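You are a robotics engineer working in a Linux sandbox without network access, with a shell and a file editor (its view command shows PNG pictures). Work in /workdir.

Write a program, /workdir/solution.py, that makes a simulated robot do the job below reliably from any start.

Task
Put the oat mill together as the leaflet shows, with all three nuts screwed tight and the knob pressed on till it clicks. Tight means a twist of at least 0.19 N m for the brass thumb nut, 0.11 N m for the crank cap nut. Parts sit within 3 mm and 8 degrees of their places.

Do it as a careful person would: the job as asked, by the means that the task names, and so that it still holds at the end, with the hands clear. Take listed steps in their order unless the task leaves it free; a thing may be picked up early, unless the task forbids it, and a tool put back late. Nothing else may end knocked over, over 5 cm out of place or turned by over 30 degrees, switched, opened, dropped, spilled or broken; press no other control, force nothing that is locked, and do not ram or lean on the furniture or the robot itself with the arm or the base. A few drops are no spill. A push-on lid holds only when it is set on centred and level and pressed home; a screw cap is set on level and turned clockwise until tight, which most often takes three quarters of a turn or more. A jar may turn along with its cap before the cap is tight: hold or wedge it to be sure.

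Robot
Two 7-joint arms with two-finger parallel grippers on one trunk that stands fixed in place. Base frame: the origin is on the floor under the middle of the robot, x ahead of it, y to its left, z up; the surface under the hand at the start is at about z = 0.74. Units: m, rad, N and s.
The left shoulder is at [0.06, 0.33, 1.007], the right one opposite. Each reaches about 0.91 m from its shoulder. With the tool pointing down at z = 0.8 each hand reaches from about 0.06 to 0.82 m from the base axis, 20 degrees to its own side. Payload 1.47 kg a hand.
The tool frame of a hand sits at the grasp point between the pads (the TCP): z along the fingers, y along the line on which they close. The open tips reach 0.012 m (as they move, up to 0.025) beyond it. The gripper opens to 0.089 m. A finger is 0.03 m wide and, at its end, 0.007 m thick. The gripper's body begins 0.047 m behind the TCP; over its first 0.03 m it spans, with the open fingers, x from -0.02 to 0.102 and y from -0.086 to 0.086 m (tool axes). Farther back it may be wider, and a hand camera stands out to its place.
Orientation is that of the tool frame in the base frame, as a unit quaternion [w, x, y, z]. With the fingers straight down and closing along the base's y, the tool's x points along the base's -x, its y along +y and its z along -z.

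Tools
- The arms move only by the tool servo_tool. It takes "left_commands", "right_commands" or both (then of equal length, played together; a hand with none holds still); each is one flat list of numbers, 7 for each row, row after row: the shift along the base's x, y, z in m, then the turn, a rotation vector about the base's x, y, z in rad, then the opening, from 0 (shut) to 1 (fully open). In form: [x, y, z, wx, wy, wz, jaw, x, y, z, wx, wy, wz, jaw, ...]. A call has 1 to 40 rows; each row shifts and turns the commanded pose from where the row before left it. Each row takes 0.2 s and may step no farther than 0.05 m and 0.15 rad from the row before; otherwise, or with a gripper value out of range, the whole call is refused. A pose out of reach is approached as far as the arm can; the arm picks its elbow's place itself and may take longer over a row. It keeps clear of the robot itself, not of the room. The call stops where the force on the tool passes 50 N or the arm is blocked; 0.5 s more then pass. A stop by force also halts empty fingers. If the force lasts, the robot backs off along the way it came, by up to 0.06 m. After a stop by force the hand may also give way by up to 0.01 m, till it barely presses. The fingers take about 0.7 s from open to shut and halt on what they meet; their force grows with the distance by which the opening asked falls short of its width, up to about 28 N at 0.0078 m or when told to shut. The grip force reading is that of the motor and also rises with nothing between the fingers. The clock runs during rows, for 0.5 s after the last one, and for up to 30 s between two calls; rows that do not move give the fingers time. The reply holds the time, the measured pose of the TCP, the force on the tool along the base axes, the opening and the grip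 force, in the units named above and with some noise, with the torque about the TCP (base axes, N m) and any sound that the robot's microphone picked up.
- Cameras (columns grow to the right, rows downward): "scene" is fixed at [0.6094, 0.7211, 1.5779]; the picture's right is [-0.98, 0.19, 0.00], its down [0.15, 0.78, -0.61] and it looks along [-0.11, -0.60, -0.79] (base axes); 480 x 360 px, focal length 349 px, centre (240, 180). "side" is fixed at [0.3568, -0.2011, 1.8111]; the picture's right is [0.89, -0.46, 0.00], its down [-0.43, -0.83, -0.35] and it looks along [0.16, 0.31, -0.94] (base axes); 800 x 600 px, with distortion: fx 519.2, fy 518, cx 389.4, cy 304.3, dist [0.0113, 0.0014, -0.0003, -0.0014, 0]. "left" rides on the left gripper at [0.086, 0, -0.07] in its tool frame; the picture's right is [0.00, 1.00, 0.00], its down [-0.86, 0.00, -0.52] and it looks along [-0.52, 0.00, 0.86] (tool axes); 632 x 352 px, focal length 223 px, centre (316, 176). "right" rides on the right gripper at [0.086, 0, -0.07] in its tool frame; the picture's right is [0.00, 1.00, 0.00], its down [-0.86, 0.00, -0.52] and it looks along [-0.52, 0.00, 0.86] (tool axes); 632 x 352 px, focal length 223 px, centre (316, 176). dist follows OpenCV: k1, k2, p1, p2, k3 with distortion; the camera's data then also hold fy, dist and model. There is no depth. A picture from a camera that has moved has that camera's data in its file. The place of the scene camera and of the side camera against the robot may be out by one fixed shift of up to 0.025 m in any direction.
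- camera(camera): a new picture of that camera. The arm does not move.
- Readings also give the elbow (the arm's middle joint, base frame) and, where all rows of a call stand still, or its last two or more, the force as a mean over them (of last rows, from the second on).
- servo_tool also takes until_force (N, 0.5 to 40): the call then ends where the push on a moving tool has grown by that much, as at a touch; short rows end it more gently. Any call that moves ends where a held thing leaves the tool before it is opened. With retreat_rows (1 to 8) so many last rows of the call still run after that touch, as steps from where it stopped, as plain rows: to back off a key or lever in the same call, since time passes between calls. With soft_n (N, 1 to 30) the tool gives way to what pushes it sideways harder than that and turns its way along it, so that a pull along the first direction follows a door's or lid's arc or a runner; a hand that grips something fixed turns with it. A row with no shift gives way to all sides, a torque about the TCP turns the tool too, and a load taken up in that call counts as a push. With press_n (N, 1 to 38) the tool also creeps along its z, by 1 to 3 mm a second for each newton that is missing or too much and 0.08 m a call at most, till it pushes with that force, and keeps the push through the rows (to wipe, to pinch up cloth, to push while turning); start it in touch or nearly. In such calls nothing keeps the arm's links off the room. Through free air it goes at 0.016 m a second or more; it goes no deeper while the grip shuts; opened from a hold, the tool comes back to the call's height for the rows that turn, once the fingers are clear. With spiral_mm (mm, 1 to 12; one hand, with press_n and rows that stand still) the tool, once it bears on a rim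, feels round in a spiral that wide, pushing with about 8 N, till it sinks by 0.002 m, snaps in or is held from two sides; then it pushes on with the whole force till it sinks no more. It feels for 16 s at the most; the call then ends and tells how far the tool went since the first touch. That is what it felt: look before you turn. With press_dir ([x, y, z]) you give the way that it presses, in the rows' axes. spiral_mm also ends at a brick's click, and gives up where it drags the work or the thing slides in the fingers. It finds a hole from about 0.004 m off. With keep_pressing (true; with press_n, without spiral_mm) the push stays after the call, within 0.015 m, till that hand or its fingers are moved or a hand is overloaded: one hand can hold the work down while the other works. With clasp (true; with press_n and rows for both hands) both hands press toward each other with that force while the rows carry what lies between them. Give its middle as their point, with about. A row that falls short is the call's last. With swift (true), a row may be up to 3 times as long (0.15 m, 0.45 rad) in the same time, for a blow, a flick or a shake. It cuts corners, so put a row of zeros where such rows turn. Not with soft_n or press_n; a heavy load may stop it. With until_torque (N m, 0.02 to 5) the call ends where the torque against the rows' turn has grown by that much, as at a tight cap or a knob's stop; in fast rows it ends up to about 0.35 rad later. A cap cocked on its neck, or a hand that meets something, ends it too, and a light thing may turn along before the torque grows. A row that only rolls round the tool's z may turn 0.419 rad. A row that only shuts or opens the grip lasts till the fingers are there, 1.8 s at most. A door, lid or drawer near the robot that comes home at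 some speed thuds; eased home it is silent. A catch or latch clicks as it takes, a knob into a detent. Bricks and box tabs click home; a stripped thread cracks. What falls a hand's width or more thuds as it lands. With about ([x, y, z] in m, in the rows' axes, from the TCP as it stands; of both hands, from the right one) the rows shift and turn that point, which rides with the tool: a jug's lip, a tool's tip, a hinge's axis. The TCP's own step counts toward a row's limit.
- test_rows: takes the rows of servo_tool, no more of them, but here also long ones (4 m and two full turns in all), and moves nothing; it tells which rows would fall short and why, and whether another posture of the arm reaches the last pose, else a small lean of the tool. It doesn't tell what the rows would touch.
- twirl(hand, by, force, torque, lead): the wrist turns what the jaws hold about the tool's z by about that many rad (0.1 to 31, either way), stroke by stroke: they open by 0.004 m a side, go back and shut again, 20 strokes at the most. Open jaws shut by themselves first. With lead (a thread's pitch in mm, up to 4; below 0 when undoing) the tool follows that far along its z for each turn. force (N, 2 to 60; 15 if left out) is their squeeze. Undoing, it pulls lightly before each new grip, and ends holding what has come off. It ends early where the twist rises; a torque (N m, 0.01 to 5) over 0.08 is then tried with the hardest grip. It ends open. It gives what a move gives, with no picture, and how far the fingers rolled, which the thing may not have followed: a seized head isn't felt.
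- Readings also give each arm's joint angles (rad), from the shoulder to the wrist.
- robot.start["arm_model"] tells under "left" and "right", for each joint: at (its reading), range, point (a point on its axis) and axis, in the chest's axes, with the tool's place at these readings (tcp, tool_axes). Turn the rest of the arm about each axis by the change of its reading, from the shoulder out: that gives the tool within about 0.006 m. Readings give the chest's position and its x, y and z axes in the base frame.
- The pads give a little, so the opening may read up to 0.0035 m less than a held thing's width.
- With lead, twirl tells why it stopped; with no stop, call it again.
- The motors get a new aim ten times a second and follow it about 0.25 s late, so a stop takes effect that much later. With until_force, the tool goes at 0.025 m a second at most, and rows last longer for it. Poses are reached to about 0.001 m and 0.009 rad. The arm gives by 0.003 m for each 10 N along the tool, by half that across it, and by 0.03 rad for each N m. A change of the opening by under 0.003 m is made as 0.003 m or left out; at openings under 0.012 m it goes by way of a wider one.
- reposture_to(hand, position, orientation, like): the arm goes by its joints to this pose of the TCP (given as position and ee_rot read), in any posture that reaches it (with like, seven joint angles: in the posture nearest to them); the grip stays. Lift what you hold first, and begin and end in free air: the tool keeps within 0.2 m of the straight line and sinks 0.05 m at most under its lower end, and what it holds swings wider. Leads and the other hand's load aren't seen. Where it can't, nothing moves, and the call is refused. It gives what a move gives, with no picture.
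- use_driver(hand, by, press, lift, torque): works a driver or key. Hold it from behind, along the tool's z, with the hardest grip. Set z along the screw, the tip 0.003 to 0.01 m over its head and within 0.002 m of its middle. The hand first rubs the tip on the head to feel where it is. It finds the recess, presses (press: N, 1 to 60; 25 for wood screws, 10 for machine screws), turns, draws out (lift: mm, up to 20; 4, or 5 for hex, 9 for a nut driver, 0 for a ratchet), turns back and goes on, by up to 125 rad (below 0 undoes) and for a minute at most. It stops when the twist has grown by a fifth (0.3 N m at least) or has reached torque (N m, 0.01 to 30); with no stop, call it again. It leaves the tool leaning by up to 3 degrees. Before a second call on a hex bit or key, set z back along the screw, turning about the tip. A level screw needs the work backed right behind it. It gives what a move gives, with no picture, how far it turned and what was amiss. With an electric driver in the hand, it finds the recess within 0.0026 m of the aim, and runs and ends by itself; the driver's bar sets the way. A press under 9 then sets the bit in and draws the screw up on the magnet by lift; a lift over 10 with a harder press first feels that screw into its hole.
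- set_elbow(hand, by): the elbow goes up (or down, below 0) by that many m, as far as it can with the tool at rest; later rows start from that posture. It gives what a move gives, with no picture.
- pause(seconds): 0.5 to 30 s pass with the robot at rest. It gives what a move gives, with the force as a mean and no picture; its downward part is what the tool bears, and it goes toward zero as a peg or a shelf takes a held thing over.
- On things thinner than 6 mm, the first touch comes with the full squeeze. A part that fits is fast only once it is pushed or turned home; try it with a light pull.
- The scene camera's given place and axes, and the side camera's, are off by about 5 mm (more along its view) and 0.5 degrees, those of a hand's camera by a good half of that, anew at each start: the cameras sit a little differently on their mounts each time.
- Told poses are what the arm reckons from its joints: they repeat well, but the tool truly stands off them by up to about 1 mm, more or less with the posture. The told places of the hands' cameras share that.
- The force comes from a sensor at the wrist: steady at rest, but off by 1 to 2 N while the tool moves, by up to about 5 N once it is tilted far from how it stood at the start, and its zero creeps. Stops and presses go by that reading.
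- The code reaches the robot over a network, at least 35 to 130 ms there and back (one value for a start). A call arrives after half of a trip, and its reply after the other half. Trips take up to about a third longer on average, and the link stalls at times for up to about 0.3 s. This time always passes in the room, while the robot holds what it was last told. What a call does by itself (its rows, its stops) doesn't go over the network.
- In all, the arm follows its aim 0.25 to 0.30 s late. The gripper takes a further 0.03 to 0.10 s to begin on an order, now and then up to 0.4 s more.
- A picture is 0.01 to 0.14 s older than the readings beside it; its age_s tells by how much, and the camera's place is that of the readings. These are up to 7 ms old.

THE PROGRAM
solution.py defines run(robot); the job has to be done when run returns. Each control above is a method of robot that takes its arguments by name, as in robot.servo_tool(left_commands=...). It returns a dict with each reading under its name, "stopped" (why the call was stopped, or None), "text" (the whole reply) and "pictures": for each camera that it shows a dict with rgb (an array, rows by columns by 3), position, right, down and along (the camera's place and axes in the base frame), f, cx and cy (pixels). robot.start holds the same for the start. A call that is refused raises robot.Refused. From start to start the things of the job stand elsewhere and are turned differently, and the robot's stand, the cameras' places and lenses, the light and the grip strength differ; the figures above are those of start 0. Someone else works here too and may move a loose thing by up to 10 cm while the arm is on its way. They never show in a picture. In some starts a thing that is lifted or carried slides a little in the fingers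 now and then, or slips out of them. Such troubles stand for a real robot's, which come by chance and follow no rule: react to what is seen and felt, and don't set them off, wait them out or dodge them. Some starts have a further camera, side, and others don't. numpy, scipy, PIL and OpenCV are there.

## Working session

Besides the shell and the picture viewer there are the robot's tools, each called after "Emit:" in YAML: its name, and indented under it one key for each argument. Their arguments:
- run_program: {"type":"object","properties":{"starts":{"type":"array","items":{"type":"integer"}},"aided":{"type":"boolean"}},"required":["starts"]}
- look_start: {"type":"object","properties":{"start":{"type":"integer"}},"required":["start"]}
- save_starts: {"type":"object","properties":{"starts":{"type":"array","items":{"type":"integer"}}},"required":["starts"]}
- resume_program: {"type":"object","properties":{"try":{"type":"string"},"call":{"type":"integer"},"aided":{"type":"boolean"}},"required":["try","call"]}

Start 0 reads:
t: 0.0
left_position: [0.4076, 0.2198, 1.0484]
left_ee_rot: [0.001, 0.0, 1.0, 0.001]
left_contact_force: [0.0, 0.0, 0.0]
left_torque: [0.0, 0.0, 0.0]
left_width: 0.0887
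left_grasp_force: 0.0
left_joint angles: [1.447, -0.677, -0.841, 2.162, -0.49, 1.482, -2.365]
left_elbow: [0.0803, 0.4901, 1.2569]
right_position: [0.3838, -0.0784, 1.0997]
right_ee_rot: [0.0, 0.0, 1.0, 0.0]
right_contact_force: [0.0, 0.0, 0.0]
right_torque: [0.0, 0.0, 0.0]
right_width: 0.0887
right_grasp_force: 0.1
right_joint angles: [0.703, -0.225, -0.037, 1.899, -0.009, 1.468, -2.471]
right_elbow: [0.0501, -0.3409, 1.3039]
chest position: [0.0, -0.0001, 1.0071]
chest axes: [[1.0, 0.0, 0.0], [0.0, 1.0, 0.0], [0.0, 0.0, 1.0]]
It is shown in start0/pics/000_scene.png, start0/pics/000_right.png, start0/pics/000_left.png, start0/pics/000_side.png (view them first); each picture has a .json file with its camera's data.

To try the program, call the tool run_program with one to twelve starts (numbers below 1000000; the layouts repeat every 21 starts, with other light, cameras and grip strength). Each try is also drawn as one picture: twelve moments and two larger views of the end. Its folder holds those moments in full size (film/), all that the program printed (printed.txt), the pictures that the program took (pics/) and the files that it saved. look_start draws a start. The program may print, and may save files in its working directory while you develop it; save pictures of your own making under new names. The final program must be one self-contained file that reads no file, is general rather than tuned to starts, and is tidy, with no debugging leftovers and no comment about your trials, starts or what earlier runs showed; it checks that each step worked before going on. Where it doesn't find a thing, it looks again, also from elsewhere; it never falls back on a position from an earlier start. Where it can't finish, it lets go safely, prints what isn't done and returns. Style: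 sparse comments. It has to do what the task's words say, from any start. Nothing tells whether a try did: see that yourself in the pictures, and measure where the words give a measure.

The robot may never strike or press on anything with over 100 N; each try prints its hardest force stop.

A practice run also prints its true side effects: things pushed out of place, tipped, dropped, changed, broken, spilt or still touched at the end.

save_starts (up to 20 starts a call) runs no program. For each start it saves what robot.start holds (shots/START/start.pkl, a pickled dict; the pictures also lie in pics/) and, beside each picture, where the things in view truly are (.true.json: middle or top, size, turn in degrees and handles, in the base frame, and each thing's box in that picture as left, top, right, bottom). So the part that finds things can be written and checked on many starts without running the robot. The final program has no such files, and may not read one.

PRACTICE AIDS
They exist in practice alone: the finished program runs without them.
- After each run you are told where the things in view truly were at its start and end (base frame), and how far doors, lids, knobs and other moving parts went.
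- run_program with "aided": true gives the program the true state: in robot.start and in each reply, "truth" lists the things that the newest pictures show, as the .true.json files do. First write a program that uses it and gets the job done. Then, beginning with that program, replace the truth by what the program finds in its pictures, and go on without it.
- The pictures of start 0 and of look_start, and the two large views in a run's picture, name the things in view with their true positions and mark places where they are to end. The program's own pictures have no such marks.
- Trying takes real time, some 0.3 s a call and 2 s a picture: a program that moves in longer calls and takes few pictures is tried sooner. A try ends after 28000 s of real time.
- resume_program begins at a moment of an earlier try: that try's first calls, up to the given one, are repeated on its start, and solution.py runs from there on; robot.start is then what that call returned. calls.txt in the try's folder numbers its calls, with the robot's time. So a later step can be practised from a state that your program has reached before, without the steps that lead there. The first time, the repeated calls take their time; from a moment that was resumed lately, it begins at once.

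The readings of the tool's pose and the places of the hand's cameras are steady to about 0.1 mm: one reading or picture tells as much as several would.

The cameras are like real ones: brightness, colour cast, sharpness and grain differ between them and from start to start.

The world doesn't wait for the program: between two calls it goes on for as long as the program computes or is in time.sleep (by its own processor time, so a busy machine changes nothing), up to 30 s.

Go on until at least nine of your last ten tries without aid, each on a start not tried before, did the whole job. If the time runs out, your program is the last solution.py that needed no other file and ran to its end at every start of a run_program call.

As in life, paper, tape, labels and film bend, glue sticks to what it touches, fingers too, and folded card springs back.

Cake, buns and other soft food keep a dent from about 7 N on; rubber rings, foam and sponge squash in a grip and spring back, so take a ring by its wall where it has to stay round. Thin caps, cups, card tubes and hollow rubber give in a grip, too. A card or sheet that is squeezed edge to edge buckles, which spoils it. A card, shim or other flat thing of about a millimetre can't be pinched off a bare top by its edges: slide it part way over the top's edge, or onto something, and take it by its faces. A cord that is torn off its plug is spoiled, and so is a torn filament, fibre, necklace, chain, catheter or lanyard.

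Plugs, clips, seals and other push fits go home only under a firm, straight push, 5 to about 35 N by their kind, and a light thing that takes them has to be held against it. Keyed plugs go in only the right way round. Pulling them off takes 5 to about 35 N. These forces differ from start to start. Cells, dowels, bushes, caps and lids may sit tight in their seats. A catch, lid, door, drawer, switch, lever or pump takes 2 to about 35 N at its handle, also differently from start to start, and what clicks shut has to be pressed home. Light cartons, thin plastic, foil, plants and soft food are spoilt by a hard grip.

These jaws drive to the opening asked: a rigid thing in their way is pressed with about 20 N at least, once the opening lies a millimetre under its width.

```bash
cd /workdir; ls -laR . | head -50; cat start0/pics/*.json; nproc; free -g; python3 -c "import sys,numpy,scipy,cv2,PIL;print(sys.version,numpy.__version__,scipy.__version__,cv2.__version__,PIL.__version__)"; pip list 2>/dev/null
```

```text
.:
total 16
drwxr-xr-x  4 agent agent 4096 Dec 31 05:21 .
drwxr-xr-x 22 root  root  4096 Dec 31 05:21 ..
drwxr-xr-x  2 agent agent 4096 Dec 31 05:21 pics
drwxr-xr-x  3 agent agent 4096 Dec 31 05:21 start0

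./pics:
total 8
drwxr-xr-x 2 agent agent 4096 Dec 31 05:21 .
drwxr-xr-x 4 agent agent 4096 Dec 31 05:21 ..

./start0:
total 12
drwxr-xr-x 3 agent agent 4096 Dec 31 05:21 .
drwxr-xr-x 4 agent agent 4096 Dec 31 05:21 ..
drwxr-xr-x 2 agent agent 4096 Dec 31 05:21 pics

./start0/pics:
total 1720
drwxr-xr-x 2 agent agent   4096 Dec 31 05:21 .
drwxr-xr-x 3 agent agent   4096 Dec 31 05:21 ..
-rw-r--r-- 1 agent agent    195 Jan  1  1970 000_left.json
-rw-r--r-- 1 agent agent 325006 Jan  1  1970 000_left.png
-rw-r--r-- 1 agent agent    198 Jan  1  1970 000_right.json
-rw-r--r-- 1 agent agent 358918 Jan  1  1970 000_right.png
-rw-r--r-- 1 agent agent    198 Jan  1  1970 000_scene.json
-rw-r--r-- 1 agent agent 254431 Jan  1  1970 000_scene.png
-rw-r--r-- 1 agent agent    278 Jan  1  1970 000_side.json
-rw-r--r-- 1 agent agent 787759 Jan  1  1970 000_side.png
{"position": [0.3203, 0.2199, 1.1189], "right": [0.0014, 1.0, 0.0009], "down": [0.8543, -0.0017, 0.5197], "along": [0.5198, 0.0001, -0.8543], "f": 223.3, "cx": 316.0, "cy": 176.0, "age_s": 0.108}{"position": [0.2979, -0.0783, 1.1702], "right": [0.0016, 1.0, -0.0008], "down": [0.8555, -0.0009, 0.5178], "along": [0.5178, -0.0015, -0.8555], "f": 223.3, "cx": 316.0, "cy": 176.0, "age_s": 0.095}{"position": [0.6094, 0.7211, 1.5779], "right": [-0.9823, 0.1872, 0.0], "down": [0.1484, 0.7787, -0.6096], "along": [-0.1141, -0.5988, -0.7927], "f": 348.8, "cx": 240.0, "cy": 180.0, "age_s": 0.123}{"position": [0.3568, -0.2011, 1.8111], "right": [0.8859, -0.4638, 0.0], "down": [-0.4341, -0.8291, -0.3523], "along": [0.1634, 0.3121, -0.9359], "f": 519.2, "cx": 389.4, "cy": 304.3, "fy": 518.0, "dist": [0.0113, 0.0014, -0.0003, -0.0014, 0], "model": "radial", "age_s": 0.119}2
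               total        used        free      shared  buff/cache   available
Mem:               3           0           3           0           0           3
Swap:              0           0           0
3.13.15 (main, Aug  5 2026, 12:25:43) [GCC 15.3.0] 2.3.5 1.16.1 4.12.0 12.3.0
```

View /workdir/start0/pics/000_scene.png

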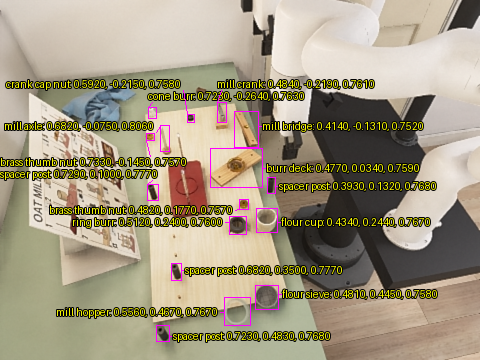

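View /workdir/start0/pics/000_side.png

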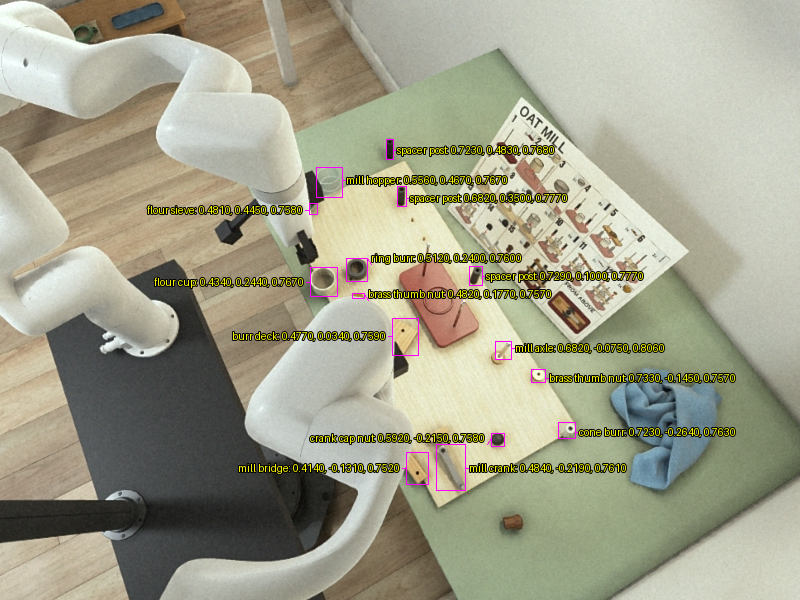

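View /workdir/start0/pics/000_left.png

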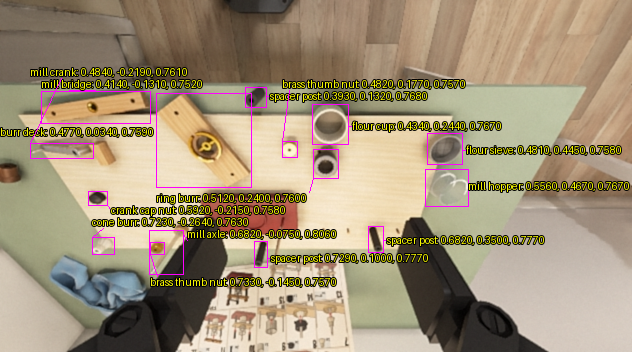

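View /workdir/start0/pics/000_right.png

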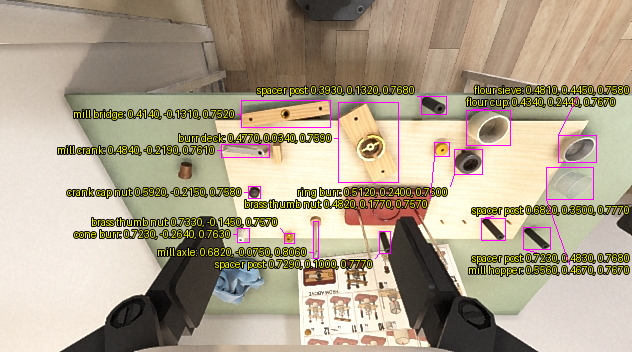

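Emit:
save_starts:
  starts: [0,1,2,3,4,5,6,7,8,9,10,11,12,13,14,15,16,17,18,19]

```text
shots/0: start.pkl, pics/000_scene.true.json, pics/000_right.true.json, pics/000_left.true.json, pics/000_side.true.json
shots/1: start.pkl, pics/000_scene.true.json, pics/000_right.true.json, pics/000_left.true.json, pics/000_side.true.json
shots/2: start.pkl, pics/000_scene.true.json, pics/000_right.true.json, pics/000_left.true.json, pics/000_side.true.json
shots/3: start.pkl, pics/000_scene.true.json, pics/000_right.true.json, pics/000_left.true.json, pics/000_side.true.json
shots/4: start.pkl, pics/000_scene.true.json, pics/000_right.true.json, pics/000_left.true.json, pics/000_side.true.json
shots/5: start.pkl, pics/000_scene.true.json, pics/000_right.true.json, pics/000_left.true.json, pics/000_side.true.json
shots/6: start.pkl, pics/000_scene.true.json, pics/000_right.true.json, pics/000_left.true.json, pics/000_side.true.json
shots/7: start.pkl, pics/000_scene.true.json, pics/000_right.true.json, pics/000_left.true.json, pics/000_side.true.json
shots/8: start.pkl, pics/000_scene.true.json, pics/000_right.true.json, pics/000_left.true.json, pics/000_side.true.json
shots/9: start.pkl, pics/000_scene.true.json, pics/000_right.true.json, pics/000_left.true.json, pics/000_side.true.json
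shots/10: start.pkl, pics/000_scene.true.json, pics/000_right.true.json, pics/000_left.true.json, pics/000_side.true.json
shots/11: start.pkl, pics/000_scene.true.json, pics/000_right.true.json, pics/000_left.true.json, pics/000_side.true.json
shots/12: start.pkl, pics/000_scene.true.json, pics/000_right.true.json, pics/000_left.true.json, pics/000_side.true.json
shots/13: start.pkl, pics/000_scene.true.json, pics/000_right.true.json, pics/000_left.true.json, pics/000_side.true.json
shots/14: start.pkl, pics/000_scene.true.json, pics/000_right.true.json, pics/000_left.true.json, pics/000_side.true.json
shots/15: start.pkl, pics/000_scene.true.json, pics/000_right.true.json, pics/000_left.true.json, pics/000_side.true.json
shots/16: start.pkl, pics/000_scene.true.json, pics/000_right.true.json, pics/000_left.true.json, pics/000_side.true.json
shots/17: start.pkl, pics/000_scene.true.json, pics/000_right.true.json, pics/000_left.true.json, pics/000_side.true.json
shots/18: start.pkl, pics/000_scene.true.json, pics/000_right.true.json, pics/000_left.true.json, pics/000_side.true.json
shots/19: start.pkl, pics/000_scene.true.json, pics/000_right.true.json, pics/000_left.true.json, pics/000_side.true.json
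```

Emit:
save_starts:
  starts: [20,21,22]

```text
shots/20: start.pkl, pics/000_scene.true.json, pics/000_right.true.json, pics/000_left.true.json, pics/000_side.true.json
shots/21: start.pkl, pics/000_scene.true.json, pics/000_right.true.json, pics/000_left.true.json, pics/000_side.true.json
shots/22: start.pkl, pics/000_scene.true.json, pics/000_right.true.json, pics/000_left.true.json, pics/000_side.true.json
```

```bash
cd /workdir; ls shots/0/pics; cat shots/0/pics/000_side.true.json; echo; python3 -c "
import pickle
d=pickle.load(open('shots/0/start.pkl','rb'))
for k,v in d.items():
    if k!='pictures': print(k,v)
for k,v in d['pictures'].items(): print(k,{a:(b if a!='rgb' else b.shape) for a,b in v.items()})
"
```

```text
000_left.json
000_left.png
000_left.true.json
000_right.json
000_right.png
000_right.true.json
000_scene.json
000_scene.png
000_scene.true.json
000_side.json
000_side.png
000_side.true.json
{"time_s": 0.0, "things": [{"name": "flour cup", "centre": [0.434, 0.244, 0.767], "size": [0.054, 0.054, 0.037], "yaw": 93.0, "tilt": 0, "foot_top_z": [0.749, 0.786], "box": [310, 267, 337, 296]}, {"name": "flour sieve", "centre": [0.481, 0.445, 0.758], "size": [0.054, 0.054, 0.018], "yaw": 94.0, "tilt": 0, "foot_top_z": [0.749, 0.767], "box": [309, 203, 317, 214]}, {"name": "spacer post", "centre": [0.393, 0.132, 0.768], "size": [0.018, 0.018, 0.056], "yaw": 20.0, "tilt": 0, "foot_top_z": [0.74, 0.796]}, {"name": "spacer post", "centre": [0.723, 0.483, 0.768], "size": [0.018, 0.018, 0.056], "yaw": 167.0, "tilt": 0, "foot_top_z": [0.74, 0.796], "box": [386, 139, 393, 159]}, {"name": "spacer post", "centre": [0.682, 0.35, 0.777], "size": [0.018, 0.018, 0.056], "yaw": -90.0, "tilt": 0, "foot_top_z": [0.749, 0.805], "box": [397, 186, 406, 206]}, {"name": "spacer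 post", "centre": [0.729, 0.1, 0.777], "size": [0.018, 0.018, 0.056], "yaw": 131.0, "tilt": 0, "foot_top_z": [0.749, 0.805], "box": [469, 266, 482, 285]}, {"name": "burr deck", "centre": [0.477, 0.034, 0.759], "size": [0.164, 0.056, 0.02], "yaw": -149.0, "tilt": 0, "foot_top_z": [0.749, 0.769], "box": [392, 318, 418, 355]}, {"name": "mill axle", "centre": [0.682, -0.075, 0.806], "size": [0.014, 0.014, 0.113], "yaw": -90.0, "tilt": 0, "foot_top_z": [0.749, 0.862], "box": [495, 341, 511, 359]}, {"name": "cone burr", "centre": [0.723, -0.264, 0.763], "size": [0.029, 0.028, 0.028], "yaw": -174.0, "tilt": 0, "foot_top_z": [0.749, 0.777], "box": [558, 422, 575, 438]}, {"name": "ring burr", "centre": [0.512, 0.24, 0.76], "size": [0.054, 0.044, 0.022], "yaw": 28.0, "tilt": 0, "foot_top_z": [0.749, 0.771], "box": [346, 258, 367, 281]}, {"name": "mill hopper", "centre": [0.556, 0.467, 0.767], "size": [0.057, 0.057, 0.042], "yaw": -4.0, "tilt": 13, "foot_top_z": [0.739, 0.794], "box": [316, 167, 342, 197]}, {"name": "mill bridge", "centre": [0.414, -0.131, 0.752], "size": [0.164, 0.024, 0.012], "yaw": 98.0, "tilt": 14, "foot_top_z": [0.74, 0.764], "box": [406, 452, 428, 484]}, {"name": "mill crank", "centre": [0.484, -0.219, 0.761], "size": [0.09, 0.018, 0.04], "yaw": -90.0, "tilt": 14, "foot_top_z": [0.731, 0.792], "box": [436, 444, 465, 490]}, {"name": "brass thumb nut", "centre": [0.482, 0.177, 0.757], "size": [0.026, 0.026, 0.016], "yaw": 74.0, "tilt": 0, "foot_top_z": [0.749, 0.765], "box": [352, 293, 364, 298]}, {"name": "brass thumb nut", "centre": [0.733, -0.145, 0.757], "size": [0.026, 0.026, 0.016], "yaw": -73.0, "tilt": 0, "foot_top_z": [0.749, 0.765], "box": [531, 369, 545, 382]}, {"name": "crank cap nut", "centre": [0.592, -0.215, 0.758], "size": [0.024, 0.024, 0.018],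 "yaw": -90.0, "tilt": 0, "foot_top_z": [0.749, 0.767], "box": [491, 433, 504, 446]}]}
stopped None
text t: 0.0
left_position: [0.4076, 0.2198, 1.0484]
left_ee_rot: [0.001, 0.0, 1.0, 0.001]
left_contact_force: [0.0, 0.0, 0.0]
left_torque: [0.0, 0.0, 0.0]
left_width: 0.0887
left_grasp_force: 0.0
left_joint angles: [1.447, -0.677, -0.841, 2.162, -0.49, 1.482, -2.365]
left_elbow: [0.0803, 0.4901, 1.2569]
right_position: [0.3838, -0.0784, 1.0997]
right_ee_rot: [0.0, 0.0, 1.0, 0.0]
right_contact_force: [0.0, 0.0, 0.0]
right_torque: [0.0, 0.0, 0.0]
right_width: 0.0887
right_grasp_force: 0.1
right_joint angles: [0.703, -0.225, -0.037, 1.899, -0.009, 1.468, -2.471]
right_elbow: [0.0501, -0.3409, 1.3039]
chest position: [0.0, -0.0001, 1.0071]
chest axes: [[1.0, 0.0, 0.0], [0.0, 1.0, 0.0], [0.0, 0.0, 1.0]]
t 0.0
left_position [0.4076, 0.2198, 1.0484]
left_ee_rot [0.001, 0.0, 1.0, 0.001]
left_contact_force [0.0, 0.0, 0.0]
left_torque [0.0, 0.0, 0.0]
left_width 0.0887
left_grasp_force 0.0
left_joint angles [1.447, -0.677, -0.841, 2.162, -0.49, 1.482, -2.365]
left_elbow [0.0803, 0.4901, 1.2569]
right_position [0.3838, -0.0784, 1.0997]
right_ee_rot [0.0, 0.0, 1.0, 0.0]
right_contact_force [0.0, 0.0, 0.0]
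right_torque [0.0, 0.0, 0.0]
right_width 0.0887
right_grasp_force 0.1
right_joint angles [0.703, -0.225, -0.037, 1.899, -0.009, 1.468, -2.471]
right_elbow [0.0501, -0.3409, 1.3039]
chest position [0.0, -0.0001, 1.0071]
chest axes [[1.0, 0.0, 0.0], [0.0, 1.0, 0.0], [0.0, 0.0, 1.0]]
arm_model {'left': {'at': [1.44723, -0.67719, -0.84177, 2.16229, -0.49079, 1.48231, -2.36544], 'range': [[-3.05433, 3.05433], [-2.02458, 2.05949], [-3.05433, 3.05433], [-0.05236, 3.15905], [-3.05433, 3.05433], [-1.65806, 3.10669], [-3.05433, 3.05433]], 'point': [[0.06, 0.33, 0.0], [0.06, 0.33, 0.0], [0.0374, 0.5122, 0.2283], [0.0796, 0.49, 0.2503], [0.3527, 0.2726, 0.2883], [0.3527, 0.2726, 0.2883], [0.4071, 0.2195, 0.1913]], 'axis': [[0.0, 0.0, -1.0], [0.9924, 0.1232, 0.0], [0.0772, -0.6219, -0.7793], [0.5895, 0.6589, -0.4674], [-0.7106, 0.6981, 0.088], [0.701, 0.7132, 0.0025], [-0.002, -0.0014, 1.0]], 'slides': [False, False, False, False, False, False, False], 'tcp': [0.4074, 0.2197, 0.0415], 'tool_axes': [[-1.0, 0.0007, -0.002], [0.0007, 1.0, 0.0014], [0.002, 0.0014, -1.0]]}, 'right': {'at': [0.70407, -0.22602, -0.03718, 1.89857, -0.00838, 1.46869, -2.47226], 'range': [[-3.05433, 3.05433], [-2.02458, 2.05949], [-3.05433, 3.05433], [-0.05236, 3.15905], [-3.05433, 3.05433], [-1.65806, 3.10669], [-3.05433, 3.05433]], 'point': [[0.06, -0.33, 0.0], [0.06, -0.33, 0.0], [0.01, -0.3725, 0.2856], [0.0502, -0.3409, 0.2973], [0.3242, -0.1253, 0.3395], [0.3242, -0.1253, 0.3395], [0.3838, -0.0782, 0.2425]], 'axis': [[0.0, 0.0, 1.0], [-0.6473, 0.7623, 0.0], [-0.1708, -0.145, 0.9746], [-0.6192, 0.7852, 0.0083], [0.7806, 0.6166, -0.1018], [-0.6198, 0.7847, 0.0], [0.0, 0.0001, -1.0]], 'slides': [False, False, False, False, False, False, False], 'tcp': [0.3838, -0.0782, 0.0927], 'tool_axes': [[-1.0, 0.0008,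 0.0], [0.0008, 1.0, 0.0001], [0.0, 0.0001, -1.0]]}}
scene {'position': array([0.6094, 0.7211, 1.5779]), 'right': array([-0.9823,  0.1872,  0.    ]), 'down': array([ 0.1484,  0.7787, -0.6096]), 'along': array([-0.1141, -0.5988, -0.7927]), 'f': 348.8, 'cx': 240.0, 'cy': 180.0, 'age_s': 0.123, 'rgb': (360, 480, 3)}
right {'position': array([ 0.2979, -0.0783,  1.1702]), 'right': array([ 1.6e-03,  1.0e+00, -8.0e-04]), 'down': array([ 0.8555, -0.0009,  0.5178]), 'along': array([ 0.5178, -0.0015, -0.8555]), 'f': 223.3, 'cx': 316.0, 'cy': 176.0, 'age_s': 0.095, 'rgb': (352, 632, 3)}
left {'position': array([0.3203, 0.2199, 1.1189]), 'right': array([1.4e-03, 1.0e+00, 9.0e-04]), 'down': array([ 0.8543, -0.0017,  0.5197]), 'along': array([ 5.198e-01,  1.000e-04, -8.543e-01]), 'f': 223.3, 'cx': 316.0, 'cy': 176.0, 'age_s': 0.108, 'rgb': (352, 632, 3)}
side {'position': array([ 0.3568, -0.2011,  1.8111]), 'right': array([ 0.8859, -0.4638,  0.    ]), 'down': array([-0.4341, -0.8291, -0.3523]), 'along': array([ 0.1634,  0.3121, -0.9359]), 'f': 519.2, 'cx': 389.4, 'cy': 304.3, 'fy': 518.0, 'dist': array([ 0.0113,  0.0014, -0.0003, -0.0014,  0.    ]), 'model': 'radial', 'age_s': 0.119, 'rgb': (600, 800, 3)}
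```

```bash
cd /workdir; mkdir -p dev v; cat > dev/common.py <<'E'
import json,pickle,glob,numpy as np,cv2
def truth(s):
    out=[]
    for f in sorted(glob.glob(f'/workdir/shots/{s}/pics/*.true.json')):
        for t in json.load(open(f))['things']:
            c=t.get('centre') or t.get('top')
            if not any(o['name']==t['name'] and (o.get('centre') or o.get('top'))==c for o in out): out.append(t)
    return sorted(out,key=lambda t:t['name'])
def start(s): return pickle.load(open(f'/workdir/shots/{s}/start.pkl','rb'))
def save(name,rgb): cv2.imwrite('/workdir/v/'+name+'.png',np.ascontiguousarray(rgb[...,::-1]) if rgb.ndim==3 else rgb)
def grid(ims,n):
    h=max(i.shape[0] for i in ims); w=max(i.shape[1] for i in ims)
    R=(len(ims)+n-1)//n
    o=np.zeros((R*h,n*w,3),np.uint8)
    for k,i in enumerate(ims):
        if i.ndim==2: i=np.dstack([i]*3)
        o[k//n*h:k//n*h+i.shape[0],k%n*w:k%n*w+i.shape[1]]=i
    return o
E
cd dev; python3 -c "
from common import *
for s in range(23):
    d=start(s)
    print('=====',s,list(d['pictures']),d['left_position'],d['right_position'],d['chest position'])
    for t in truth(s):
        if s<6 or s>20: print('  ',t['name'],t.get('centre'),t['size'],t['yaw'],t['tilt'],t['foot_top_z'],[k for k in t if k not in('name','centre','size','yaw','tilt','foot_top_z','box')])
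save('a',grid([start(s)['pictures']['side']['rgb'] for s in range(6)],3))
save('b',grid([start(s)['pictures']['right']['rgb'] for s in range(12)],3))
"
```

```text
===== 0 ['scene', 'right', 'left', 'side'] [0.4076, 0.2198, 1.0484] [0.3838, -0.0784, 1.0997] [0.0, -0.0001, 1.0071]
   brass thumb nut [0.482, 0.177, 0.757] [0.026, 0.026, 0.016] 74.0 0 [0.749, 0.765] []
   brass thumb nut [0.733, -0.145, 0.757] [0.026, 0.026, 0.016] -73.0 0 [0.749, 0.765] []
   burr deck [0.477, 0.034, 0.759] [0.164, 0.056, 0.02] -149.0 0 [0.749, 0.769] []
   cone burr [0.723, -0.264, 0.763] [0.029, 0.028, 0.028] -174.0 0 [0.749, 0.777] []
   crank cap nut [0.592, -0.215, 0.758] [0.024, 0.024, 0.018] -90.0 0 [0.749, 0.767] []
   flour cup [0.434, 0.244, 0.767] [0.054, 0.054, 0.037] 93.0 0 [0.749, 0.786] []
   flour sieve [0.481, 0.445, 0.758] [0.054, 0.054, 0.018] 94.0 0 [0.749, 0.767] []
   mill axle [0.682, -0.075, 0.806] [0.014, 0.014, 0.113] -90.0 0 [0.749, 0.862] []
   mill bridge [0.414, -0.131, 0.752] [0.164, 0.024, 0.012] 98.0 14 [0.74, 0.764] []
   mill crank [0.484, -0.219, 0.761] [0.09, 0.018, 0.04] -90.0 14 [0.731, 0.792] []
   mill hopper [0.556, 0.467, 0.767] [0.057, 0.057, 0.042] -4.0 13 [0.739, 0.794] []
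   ring burr [0.512, 0.24, 0.76] [0.054, 0.044, 0.022] 28.0 0 [0.749, 0.771] []
   spacer post [0.393, 0.132, 0.768] [0.018, 0.018, 0.056] 20.0 0 [0.74, 0.796] []
   spacer post [0.723, 0.483, 0.768] [0.018, 0.018, 0.056] 167.0 0 [0.74, 0.796] []
   spacer post [0.682, 0.35, 0.777] [0.018, 0.018, 0.056] -90.0 0 [0.749, 0.805] []
   spacer post [0.729, 0.1, 0.777] [0.018, 0.018, 0.056] 131.0 0 [0.749, 0.805] []
===== 1 ['scene', 'right', 'left', 'side'] [0.419, 0.1964, 1.0522] [0.4374, -0.151, 1.0561] [-0.0001, 0.0001, 1.0068]
   brass thumb nut [0.558, -0.162, 0.757] [0.026, 0.026, 0.016] -105.0 0 [0.749, 0.765] []
   brass thumb nut [0.861, -0.269, 0.748] [0.026, 0.026, 0.016] 17.0 0 [0.74, 0.756] []
   burr deck [0.469, 0.085, 0.759] [0.164, 0.056, 0.02] 89.0 0 [0.749, 0.769] []
   cone burr [0.723, -0.076, 0.763] [0.029, 0.028, 0.028] -88.0 0 [0.749, 0.777] []
   crank cap nut [0.592, -0.315, 0.758] [0.024, 0.024, 0.018] -90.0 0 [0.749, 0.767] []
   flour cup [0.733, 0.047, 0.767] [0.054, 0.054, 0.037] 136.0 0 [0.749, 0.786] []
   flour sieve [0.761, 0.294, 0.754] [0.054, 0.054, 0.018] 21.0 15 [0.737, 0.772] []
   mill axle [0.682, -0.175, 0.806] [0.014, 0.014, 0.113] -90.0 0 [0.749, 0.862] []
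   mill bridge [0.399, -0.017, 0.746] [0.164, 0.024, 0.012] 88.0 0 [0.74, 0.752] []
   mill crank [0.522, -0.247, 0.761] [0.09, 0.018, 0.04] -101.0 14 [0.731, 0.792] []
   mill hopper [0.476, 0.342, 0.77] [0.057, 0.057, 0.042] 7.0 0 [0.749, 0.791] []
   ring burr [0.645, 0.146, 0.76] [0.054, 0.044, 0.022] -177.0 0 [0.749, 0.771] []
   spacer post [0.835, 0.24, 0.768] [0.018, 0.018, 0.056] -75.0 0 [0.74, 0.796] []
   spacer post [0.477, 0.234, 0.777] [0.018, 0.018, 0.056] -101.0 0 [0.749, 0.805] []
   spacer post [0.682, 0.25, 0.777] [0.018, 0.018, 0.056] -90.0 0 [0.749, 0.805] []
   spacer post [0.554, 0.243, 0.777] [0.018, 0.018, 0.056] -110.0 0 [0.749, 0.805] []
===== 2 ['scene', 'right', 'left', 'side'] [0.4427, 0.1342, 1.0579] [0.4097, -0.215, 1.0261] [-0.0002, -0.0, 1.0071]
   brass thumb nut [0.457, -0.222, 0.757] [0.026, 0.026, 0.016] 122.0 0 [0.749, 0.765] []
   brass thumb nut [0.743, -0.074, 0.757] [0.026, 0.026, 0.016] 77.0 0 [0.749, 0.765] []
   burr deck [0.525, -0.06, 0.759] [0.164, 0.056, 0.02] -90.0 0 [0.749, 0.769] []
   cone burr [0.796, -0.36, 0.754] [0.029, 0.028, 0.028] -140.0 0 [0.74, 0.768] []
   crank cap nut [0.592, -0.365, 0.758] [0.024, 0.024, 0.018] -90.0 0 [0.749, 0.767] []
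   flour cup [0.573, 0.127, 0.767] [0.054, 0.054, 0.037] 62.0 0 [0.749, 0.786] []
   flour sieve [0.767, 0.225, 0.754] [0.054, 0.054, 0.018] -21.0 13 [0.737, 0.77] []
   mill axle [0.682, -0.225, 0.806] [0.014, 0.014, 0.113] -90.0 0 [0.749, 0.862] []
   mill bridge [0.453, -0.06, 0.755] [0.164, 0.024, 0.012] -90.0 0 [0.749, 0.761] []
   mill crank [0.604, -0.426, 0.757] [0.09, 0.018, 0.04] -162.0 21 [0.722, 0.792] []
   mill hopper [0.617, 0.294, 0.77] [0.057, 0.057, 0.042] 30.0 0 [0.749, 0.791] []
   ring burr [0.452, 0.145, 0.76] [0.054, 0.044, 0.022] 157.0 0 [0.749, 0.771] []
   spacer post [0.795, 0.333, 0.768] [0.018, 0.018, 0.056] 123.0 0 [0.74, 0.796] []
   spacer post [0.634, 0.115, 0.777] [0.018, 0.018, 0.056] -147.0 0 [0.749, 0.805] []
   spacer post [0.682, 0.2, 0.777] [0.018, 0.018, 0.056] -90.0 0 [0.749, 0.805] []
   spacer post [0.41, 0.063, 0.768] [0.018, 0.018, 0.056] -121.0 0 [0.74, 0.796] []
===== 3 ['scene', 'right', 'left', 'side'] [0.4442, 0.334, 1.0708] [0.3824, -0.0844, 1.0706] [0.0001, 0.0002, 1.0068]
   brass thumb nut [0.723, -0.225, 0.757] [0.026, 0.026, 0.016] 83.0 0 [0.749, 0.765] []
   brass thumb nut [0.743, -0.165, 0.757] [0.026, 0.026, 0.016] -59.0 0 [0.749, 0.765] []
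   burr deck [0.478, -0.052, 0.759] [0.164, 0.056, 0.02] 119.0 0 [0.749, 0.769] []
   cone burr [0.646, -0.225, 0.763] [0.029, 0.028, 0.028] -90.0 0 [0.749, 0.777] []
   crank cap nut [0.592, -0.215, 0.758] [0.024, 0.024, 0.018] -90.0 0 [0.749, 0.767] []
   flour cup [0.541, 0.271, 0.767] [0.054, 0.054, 0.037] 98.0 0 [0.749, 0.786] []
   flour sieve [0.609, 0.363, 0.758] [0.054, 0.054, 0.018] 155.0 0 [0.749, 0.767] []
   mill axle [0.682, -0.075, 0.806] [0.014, 0.014, 0.113] -90.0 0 [0.749, 0.862] []
   mill bridge [0.414, 0.427, 0.751] [0.164, 0.024, 0.012] 94.0 31 [0.74, 0.763] []
   mill crank [0.506, -0.202, 0.761] [0.09, 0.018, 0.04] -51.0 14 [0.731, 0.792] []
   mill hopper [0.654, 0.257, 0.77] [0.057, 0.057, 0.042] 88.0 0 [0.749, 0.791] []
   ring burr [0.76, 0.392, 0.756] [0.054, 0.044, 0.022] -66.0 17 [0.737, 0.776] []
   spacer post [0.43, 0.107, 0.777] [0.018, 0.018, 0.056] 152.0 0 [0.749, 0.805] []
   spacer post [0.406, 0.291, 0.768] [0.018, 0.018, 0.056] -147.0 0 [0.74, 0.796] []
   spacer post [0.682, 0.35, 0.777] [0.018, 0.018, 0.056] -90.0 0 [0.749, 0.805] []
   spacer post [0.699, 0.436, 0.777] [0.018, 0.018, 0.056] -32.0 0 [0.749, 0.805] []
===== 4 ['scene', 'right', 'left', 'side'] [0.4516, 0.2849, 1.0186] [0.4539, -0.092, 1.0075] [-0.0, -0.0, 1.0069]
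   brass thumb nut [0.506, 0.215, 0.757] [0.026, 0.026, 0.016] 65.0 0 [0.749, 0.765] []
   brass thumb nut [0.781, -0.184, 0.757] [0.026, 0.026, 0.016] 21.0 0 [0.749, 0.765] []
   burr deck [0.575, 0.09, 0.759] [0.164, 0.056, 0.02] -90.0 0 [0.749, 0.769] []
   cone burr [0.578, -0.28, 0.759] [0.029, 0.028, 0.028] 147.0 30 [0.737, 0.781] []
   crank cap nut [0.642, -0.215, 0.758] [0.024, 0.024, 0.018] -90.0 0 [0.749, 0.767] []
   flour cup [0.668, 0.445, 0.767] [0.054, 0.054, 0.037] -160.0 0 [0.749, 0.786] []
   flour sieve [0.58, 0.3, 0.758] [0.054, 0.054, 0.018] 174.0 0 [0.749, 0.767] []
   mill axle [0.732, -0.075, 0.806] [0.014, 0.014, 0.113] -90.0 0 [0.749, 0.862] []
   mill bridge [0.503, 0.09, 0.755] [0.164, 0.024, 0.012] -90.0 0 [0.749, 0.761] []
   mill crank [0.543, -0.087, 0.761] [0.09, 0.018, 0.04] -147.0 14 [0.731, 0.792] []
   mill hopper [0.669, 0.26, 0.77] [0.057, 0.057, 0.042] -81.0 0 [0.749, 0.791] []
   ring burr [0.795, 0.171, 0.76] [0.054, 0.044, 0.022] -98.0 0 [0.749, 0.771] []
   spacer post [0.646, -0.063, 0.777] [0.018, 0.018, 0.056] 141.0 0 [0.749, 0.805] []
   spacer post [0.595, 0.434, 0.777] [0.018, 0.018, 0.056] -69.0 0 [0.749, 0.805] []
   spacer post [0.732, 0.35, 0.777] [0.018, 0.018, 0.056] -90.0 0 [0.749, 0.805] []
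   spacer post [0.529, 0.415, 0.777] [0.018, 0.018, 0.056] 132.0 0 [0.749, 0.805] []
===== 5 ['scene', 'right', 'left', 'side'] [0.415, 0.3397, 1.0314] [0.4563, -0.079, 1.0338] [0.0, -0.0001, 1.0071]
   brass thumb nut [0.729, -0.317, 0.757] [0.026, 0.026, 0.016] -121.0 0 [0.749, 0.765] []
   brass thumb nut [0.436, -0.001, 0.748] [0.026, 0.026, 0.016] 39.0 0 [0.74, 0.756] []
   burr deck [0.575, 0.04, 0.759] [0.164, 0.056, 0.02] -90.0 0 [0.749, 0.769] []
   cone burr [0.608, -0.367, 0.754] [0.029, 0.028, 0.028] -110.0 0 [0.74, 0.768] []
   crank cap nut [0.642, -0.265, 0.758] [0.024, 0.024, 0.018] -90.0 0 [0.749, 0.767] []
   flour cup [0.493, 0.388, 0.767] [0.054, 0.054, 0.037] -16.0 0 [0.749, 0.786] []
   flour sieve [0.589, 0.396, 0.758] [0.054, 0.054, 0.018] -174.0 0 [0.749, 0.767] []
   mill axle [0.732, -0.125, 0.806] [0.014, 0.014, 0.113] -90.0 0 [0.749, 0.862] []
   mill bridge [0.503, 0.04, 0.755] [0.164, 0.024, 0.012] -90.0 0 [0.749, 0.761] []
   mill crank [0.571, -0.125, 0.761] [0.09, 0.018, 0.04] -90.0 14 [0.731, 0.792] []
   mill hopper [0.568, 0.188, 0.77] [0.057, 0.057, 0.042] 80.0 0 [0.749, 0.791] []
   ring burr [0.656, 0.283, 0.76] [0.054, 0.044, 0.022] 123.0 0 [0.749, 0.771] []
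   spacer post [0.761, 0.346, 0.777] [0.018, 0.018, 0.056] -160.0 0 [0.749, 0.805] []
   spacer post [0.727, 0.49, 0.768] [0.018, 0.018, 0.056] 59.0 0 [0.74, 0.796] []
   spacer post [0.732, 0.3, 0.777] [0.018, 0.018, 0.056] -90.0 0 [0.749, 0.805] []
   spacer post [0.566, 0.266, 0.777] [0.018, 0.018, 0.056] -48.0 0 [0.749, 0.805] []
===== 6 ['scene', 'right', 'left', 'side'] [0.4325, 0.3131, 1.0369] [0.4387, -0.1484, 1.0274] [0.0, 0.0, 1.007]
===== 7 ['scene', 'right', 'left', 'side'] [0.3469, 0.3061, 1.103] [0.3852, -0.0707, 1.0602] [0.0, 0.0, 1.0069]
===== 8 ['scene', 'right', 'left', 'side'] [0.3614, 0.1508, 1.0939] [0.4322, -0.1654, 0.9961] [-0.0, 0.0001, 1.007]
===== 9 ['scene', 'right', 'left', 'side'] [0.4131, 0.2083, 1.0251] [0.4293, -0.1728, 1.0207] [-0.0, 0.0002, 1.0069]
===== 10 ['scene', 'right', 'left', 'side'] [0.4451, 0.1271, 1.0233] [0.5629, -0.3347, 1.0019] [0.0001, -0.0, 1.0071]
===== 11 ['scene', 'right', 'left', 'side'] [0.5284, 0.3272, 1.0217] [0.4472, -0.1187, 1.0335] [0.0001, 0.0, 1.0069]
===== 12 ['scene', 'right', 'left', 'side'] [0.4043, 0.2252, 1.0407] [0.4356, -0.1564, 1.015] [-0.0001, -0.0001, 1.0069]
===== 13 ['scene', 'right', 'left', 'side'] [0.3715, 0.1227, 1.0839] [0.4202, -0.1941, 1.0435] [-0.0001, 0.0001, 1.0069]
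===== 14 ['scene', 'right', 'left', 'side'] [0.432, 0.3789, 1.0779] [0.4924, -0.088, 1.0085] [0.0, -0.0001, 1.007]
===== 15 ['scene', 'right', 'left', 'side'] [0.3992, 0.3546, 1.0516] [0.3886, -0.0473, 1.0873] [-0.0001, 0.0001, 1.0069]
===== 16 ['scene', 'right', 'left', 'side'] [0.4306, 0.2534, 1.0651] [0.4429, -0.133, 1.0292] [-0.0001, -0.0001, 1.0069]
===== 17 ['scene', 'right', 'left', 'side'] [0.4324, 0.1643, 1.0384] [0.4428, -0.1331, 1.0206] [-0.0001, 0.0, 1.0072]
===== 18 ['scene', 'right', 'left', 'side'] [0.3507, 0.1748, 1.1024] [0.3474, -0.1792, 1.099] [0.0001, 0.0001, 1.0072]
===== 19 ['scene', 'right', 'left', 'side'] [0.4028, 0.2273, 1.0599] [0.3865, -0.0657, 1.082] [0.0, -0.0003, 1.0068]
===== 20 ['scene', 'right', 'left', 'side'] [0.437, 0.152, 1.025] [0.366, -0.1402, 1.0875] [-0.0, -0.0001, 1.0069]
===== 21 ['scene', 'right', 'left', 'side'] [0.3791, 0.2656, 1.0652] [0.4566, -0.0772, 1.009] [-0.0001, -0.0002, 1.007]
   brass thumb nut [0.482, 0.177, 0.757] [0.026, 0.026, 0.016] 74.0 0 [0.749, 0.765] []
   brass thumb nut [0.733, -0.145, 0.757] [0.026, 0.026, 0.016] -73.0 0 [0.749, 0.765] []
   burr deck [0.477, 0.034, 0.759] [0.164, 0.056, 0.02] -149.0 0 [0.749, 0.769] []
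   cone burr [0.723, -0.264, 0.763] [0.029, 0.028, 0.028] -174.0 0 [0.749, 0.777] []
   crank cap nut [0.592, -0.215, 0.758] [0.024, 0.024, 0.018] -90.0 0 [0.749, 0.767] []
   flour cup [0.434, 0.244, 0.767] [0.054, 0.054, 0.037] 93.0 0 [0.749, 0.786] []
   flour sieve [0.481, 0.445, 0.758] [0.054, 0.054, 0.018] 94.0 0 [0.749, 0.767] []
   mill axle [0.682, -0.075, 0.806] [0.014, 0.014, 0.113] -90.0 0 [0.749, 0.862] []
   mill bridge [0.414, -0.131, 0.752] [0.164, 0.024, 0.012] 98.0 14 [0.74, 0.764] []
   mill crank [0.484, -0.219, 0.761] [0.09, 0.018, 0.04] -90.0 14 [0.731, 0.792] []
   mill hopper [0.556, 0.467, 0.767] [0.057, 0.057, 0.042] -4.0 13 [0.739, 0.794] []
   ring burr [0.512, 0.24, 0.76] [0.054, 0.044, 0.022] 28.0 0 [0.749, 0.771] []
   spacer post [0.393, 0.132, 0.768] [0.018, 0.018, 0.056] 20.0 0 [0.74, 0.796] []
   spacer post [0.723, 0.483, 0.768] [0.018, 0.018, 0.056] 167.0 0 [0.74, 0.796] []
   spacer post [0.682, 0.35, 0.777] [0.018, 0.018, 0.056] -90.0 0 [0.749, 0.805] []
   spacer post [0.729, 0.1, 0.777] [0.018, 0.018, 0.056] 131.0 0 [0.749, 0.805] []
===== 22 ['scene', 'right', 'left', 'side'] [0.3562, 0.5994, 1.0718] [0.4269, -0.1782, 1.0582] [0.0, 0.0, 1.0071]
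   brass thumb nut [0.558, -0.162, 0.757] [0.026, 0.026, 0.016] -105.0 0 [0.749, 0.765] []
   brass thumb nut [0.861, -0.269, 0.748] [0.026, 0.026, 0.016] 17.0 0 [0.74, 0.756] []
   burr deck [0.469, 0.085, 0.759] [0.164, 0.056, 0.02] 89.0 0 [0.749, 0.769] []
   cone burr [0.723, -0.076, 0.763] [0.029, 0.028, 0.028] -88.0 0 [0.749, 0.777] []
   crank cap nut [0.592, -0.315, 0.758] [0.024, 0.024, 0.018] -90.0 0 [0.749, 0.767] []
   flour cup [0.733, 0.047, 0.767] [0.054, 0.054, 0.037] 136.0 0 [0.749, 0.786] []
   flour sieve [0.761, 0.294, 0.754] [0.054, 0.054, 0.018] 21.0 15 [0.737, 0.772] []
   mill axle [0.682, -0.175, 0.806] [0.014, 0.014, 0.113] -90.0 0 [0.749, 0.862] []
   mill bridge [0.399, -0.017, 0.746] [0.164, 0.024, 0.012] 88.0 0 [0.74, 0.752] []
   mill crank [0.522, -0.247, 0.761] [0.09, 0.018, 0.04] -101.0 14 [0.731, 0.792] []
   mill hopper [0.476, 0.342, 0.77] [0.057, 0.057, 0.042] 7.0 0 [0.749, 0.791] []
   ring burr [0.645, 0.146, 0.76] [0.054, 0.044, 0.022] -177.0 0 [0.749, 0.771] []
   spacer post [0.835, 0.24, 0.768] [0.018, 0.018, 0.056] -75.0 0 [0.74, 0.796] []
   spacer post [0.477, 0.234, 0.777] [0.018, 0.018, 0.056] -101.0 0 [0.749, 0.805] []
   spacer post [0.682, 0.25, 0.777] [0.018, 0.018, 0.056] -90.0 0 [0.749, 0.805] []
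   spacer post [0.554, 0.243, 0.777] [0.018, 0.018, 0.056] -110.0 0 [0.749, 0.805] []
```

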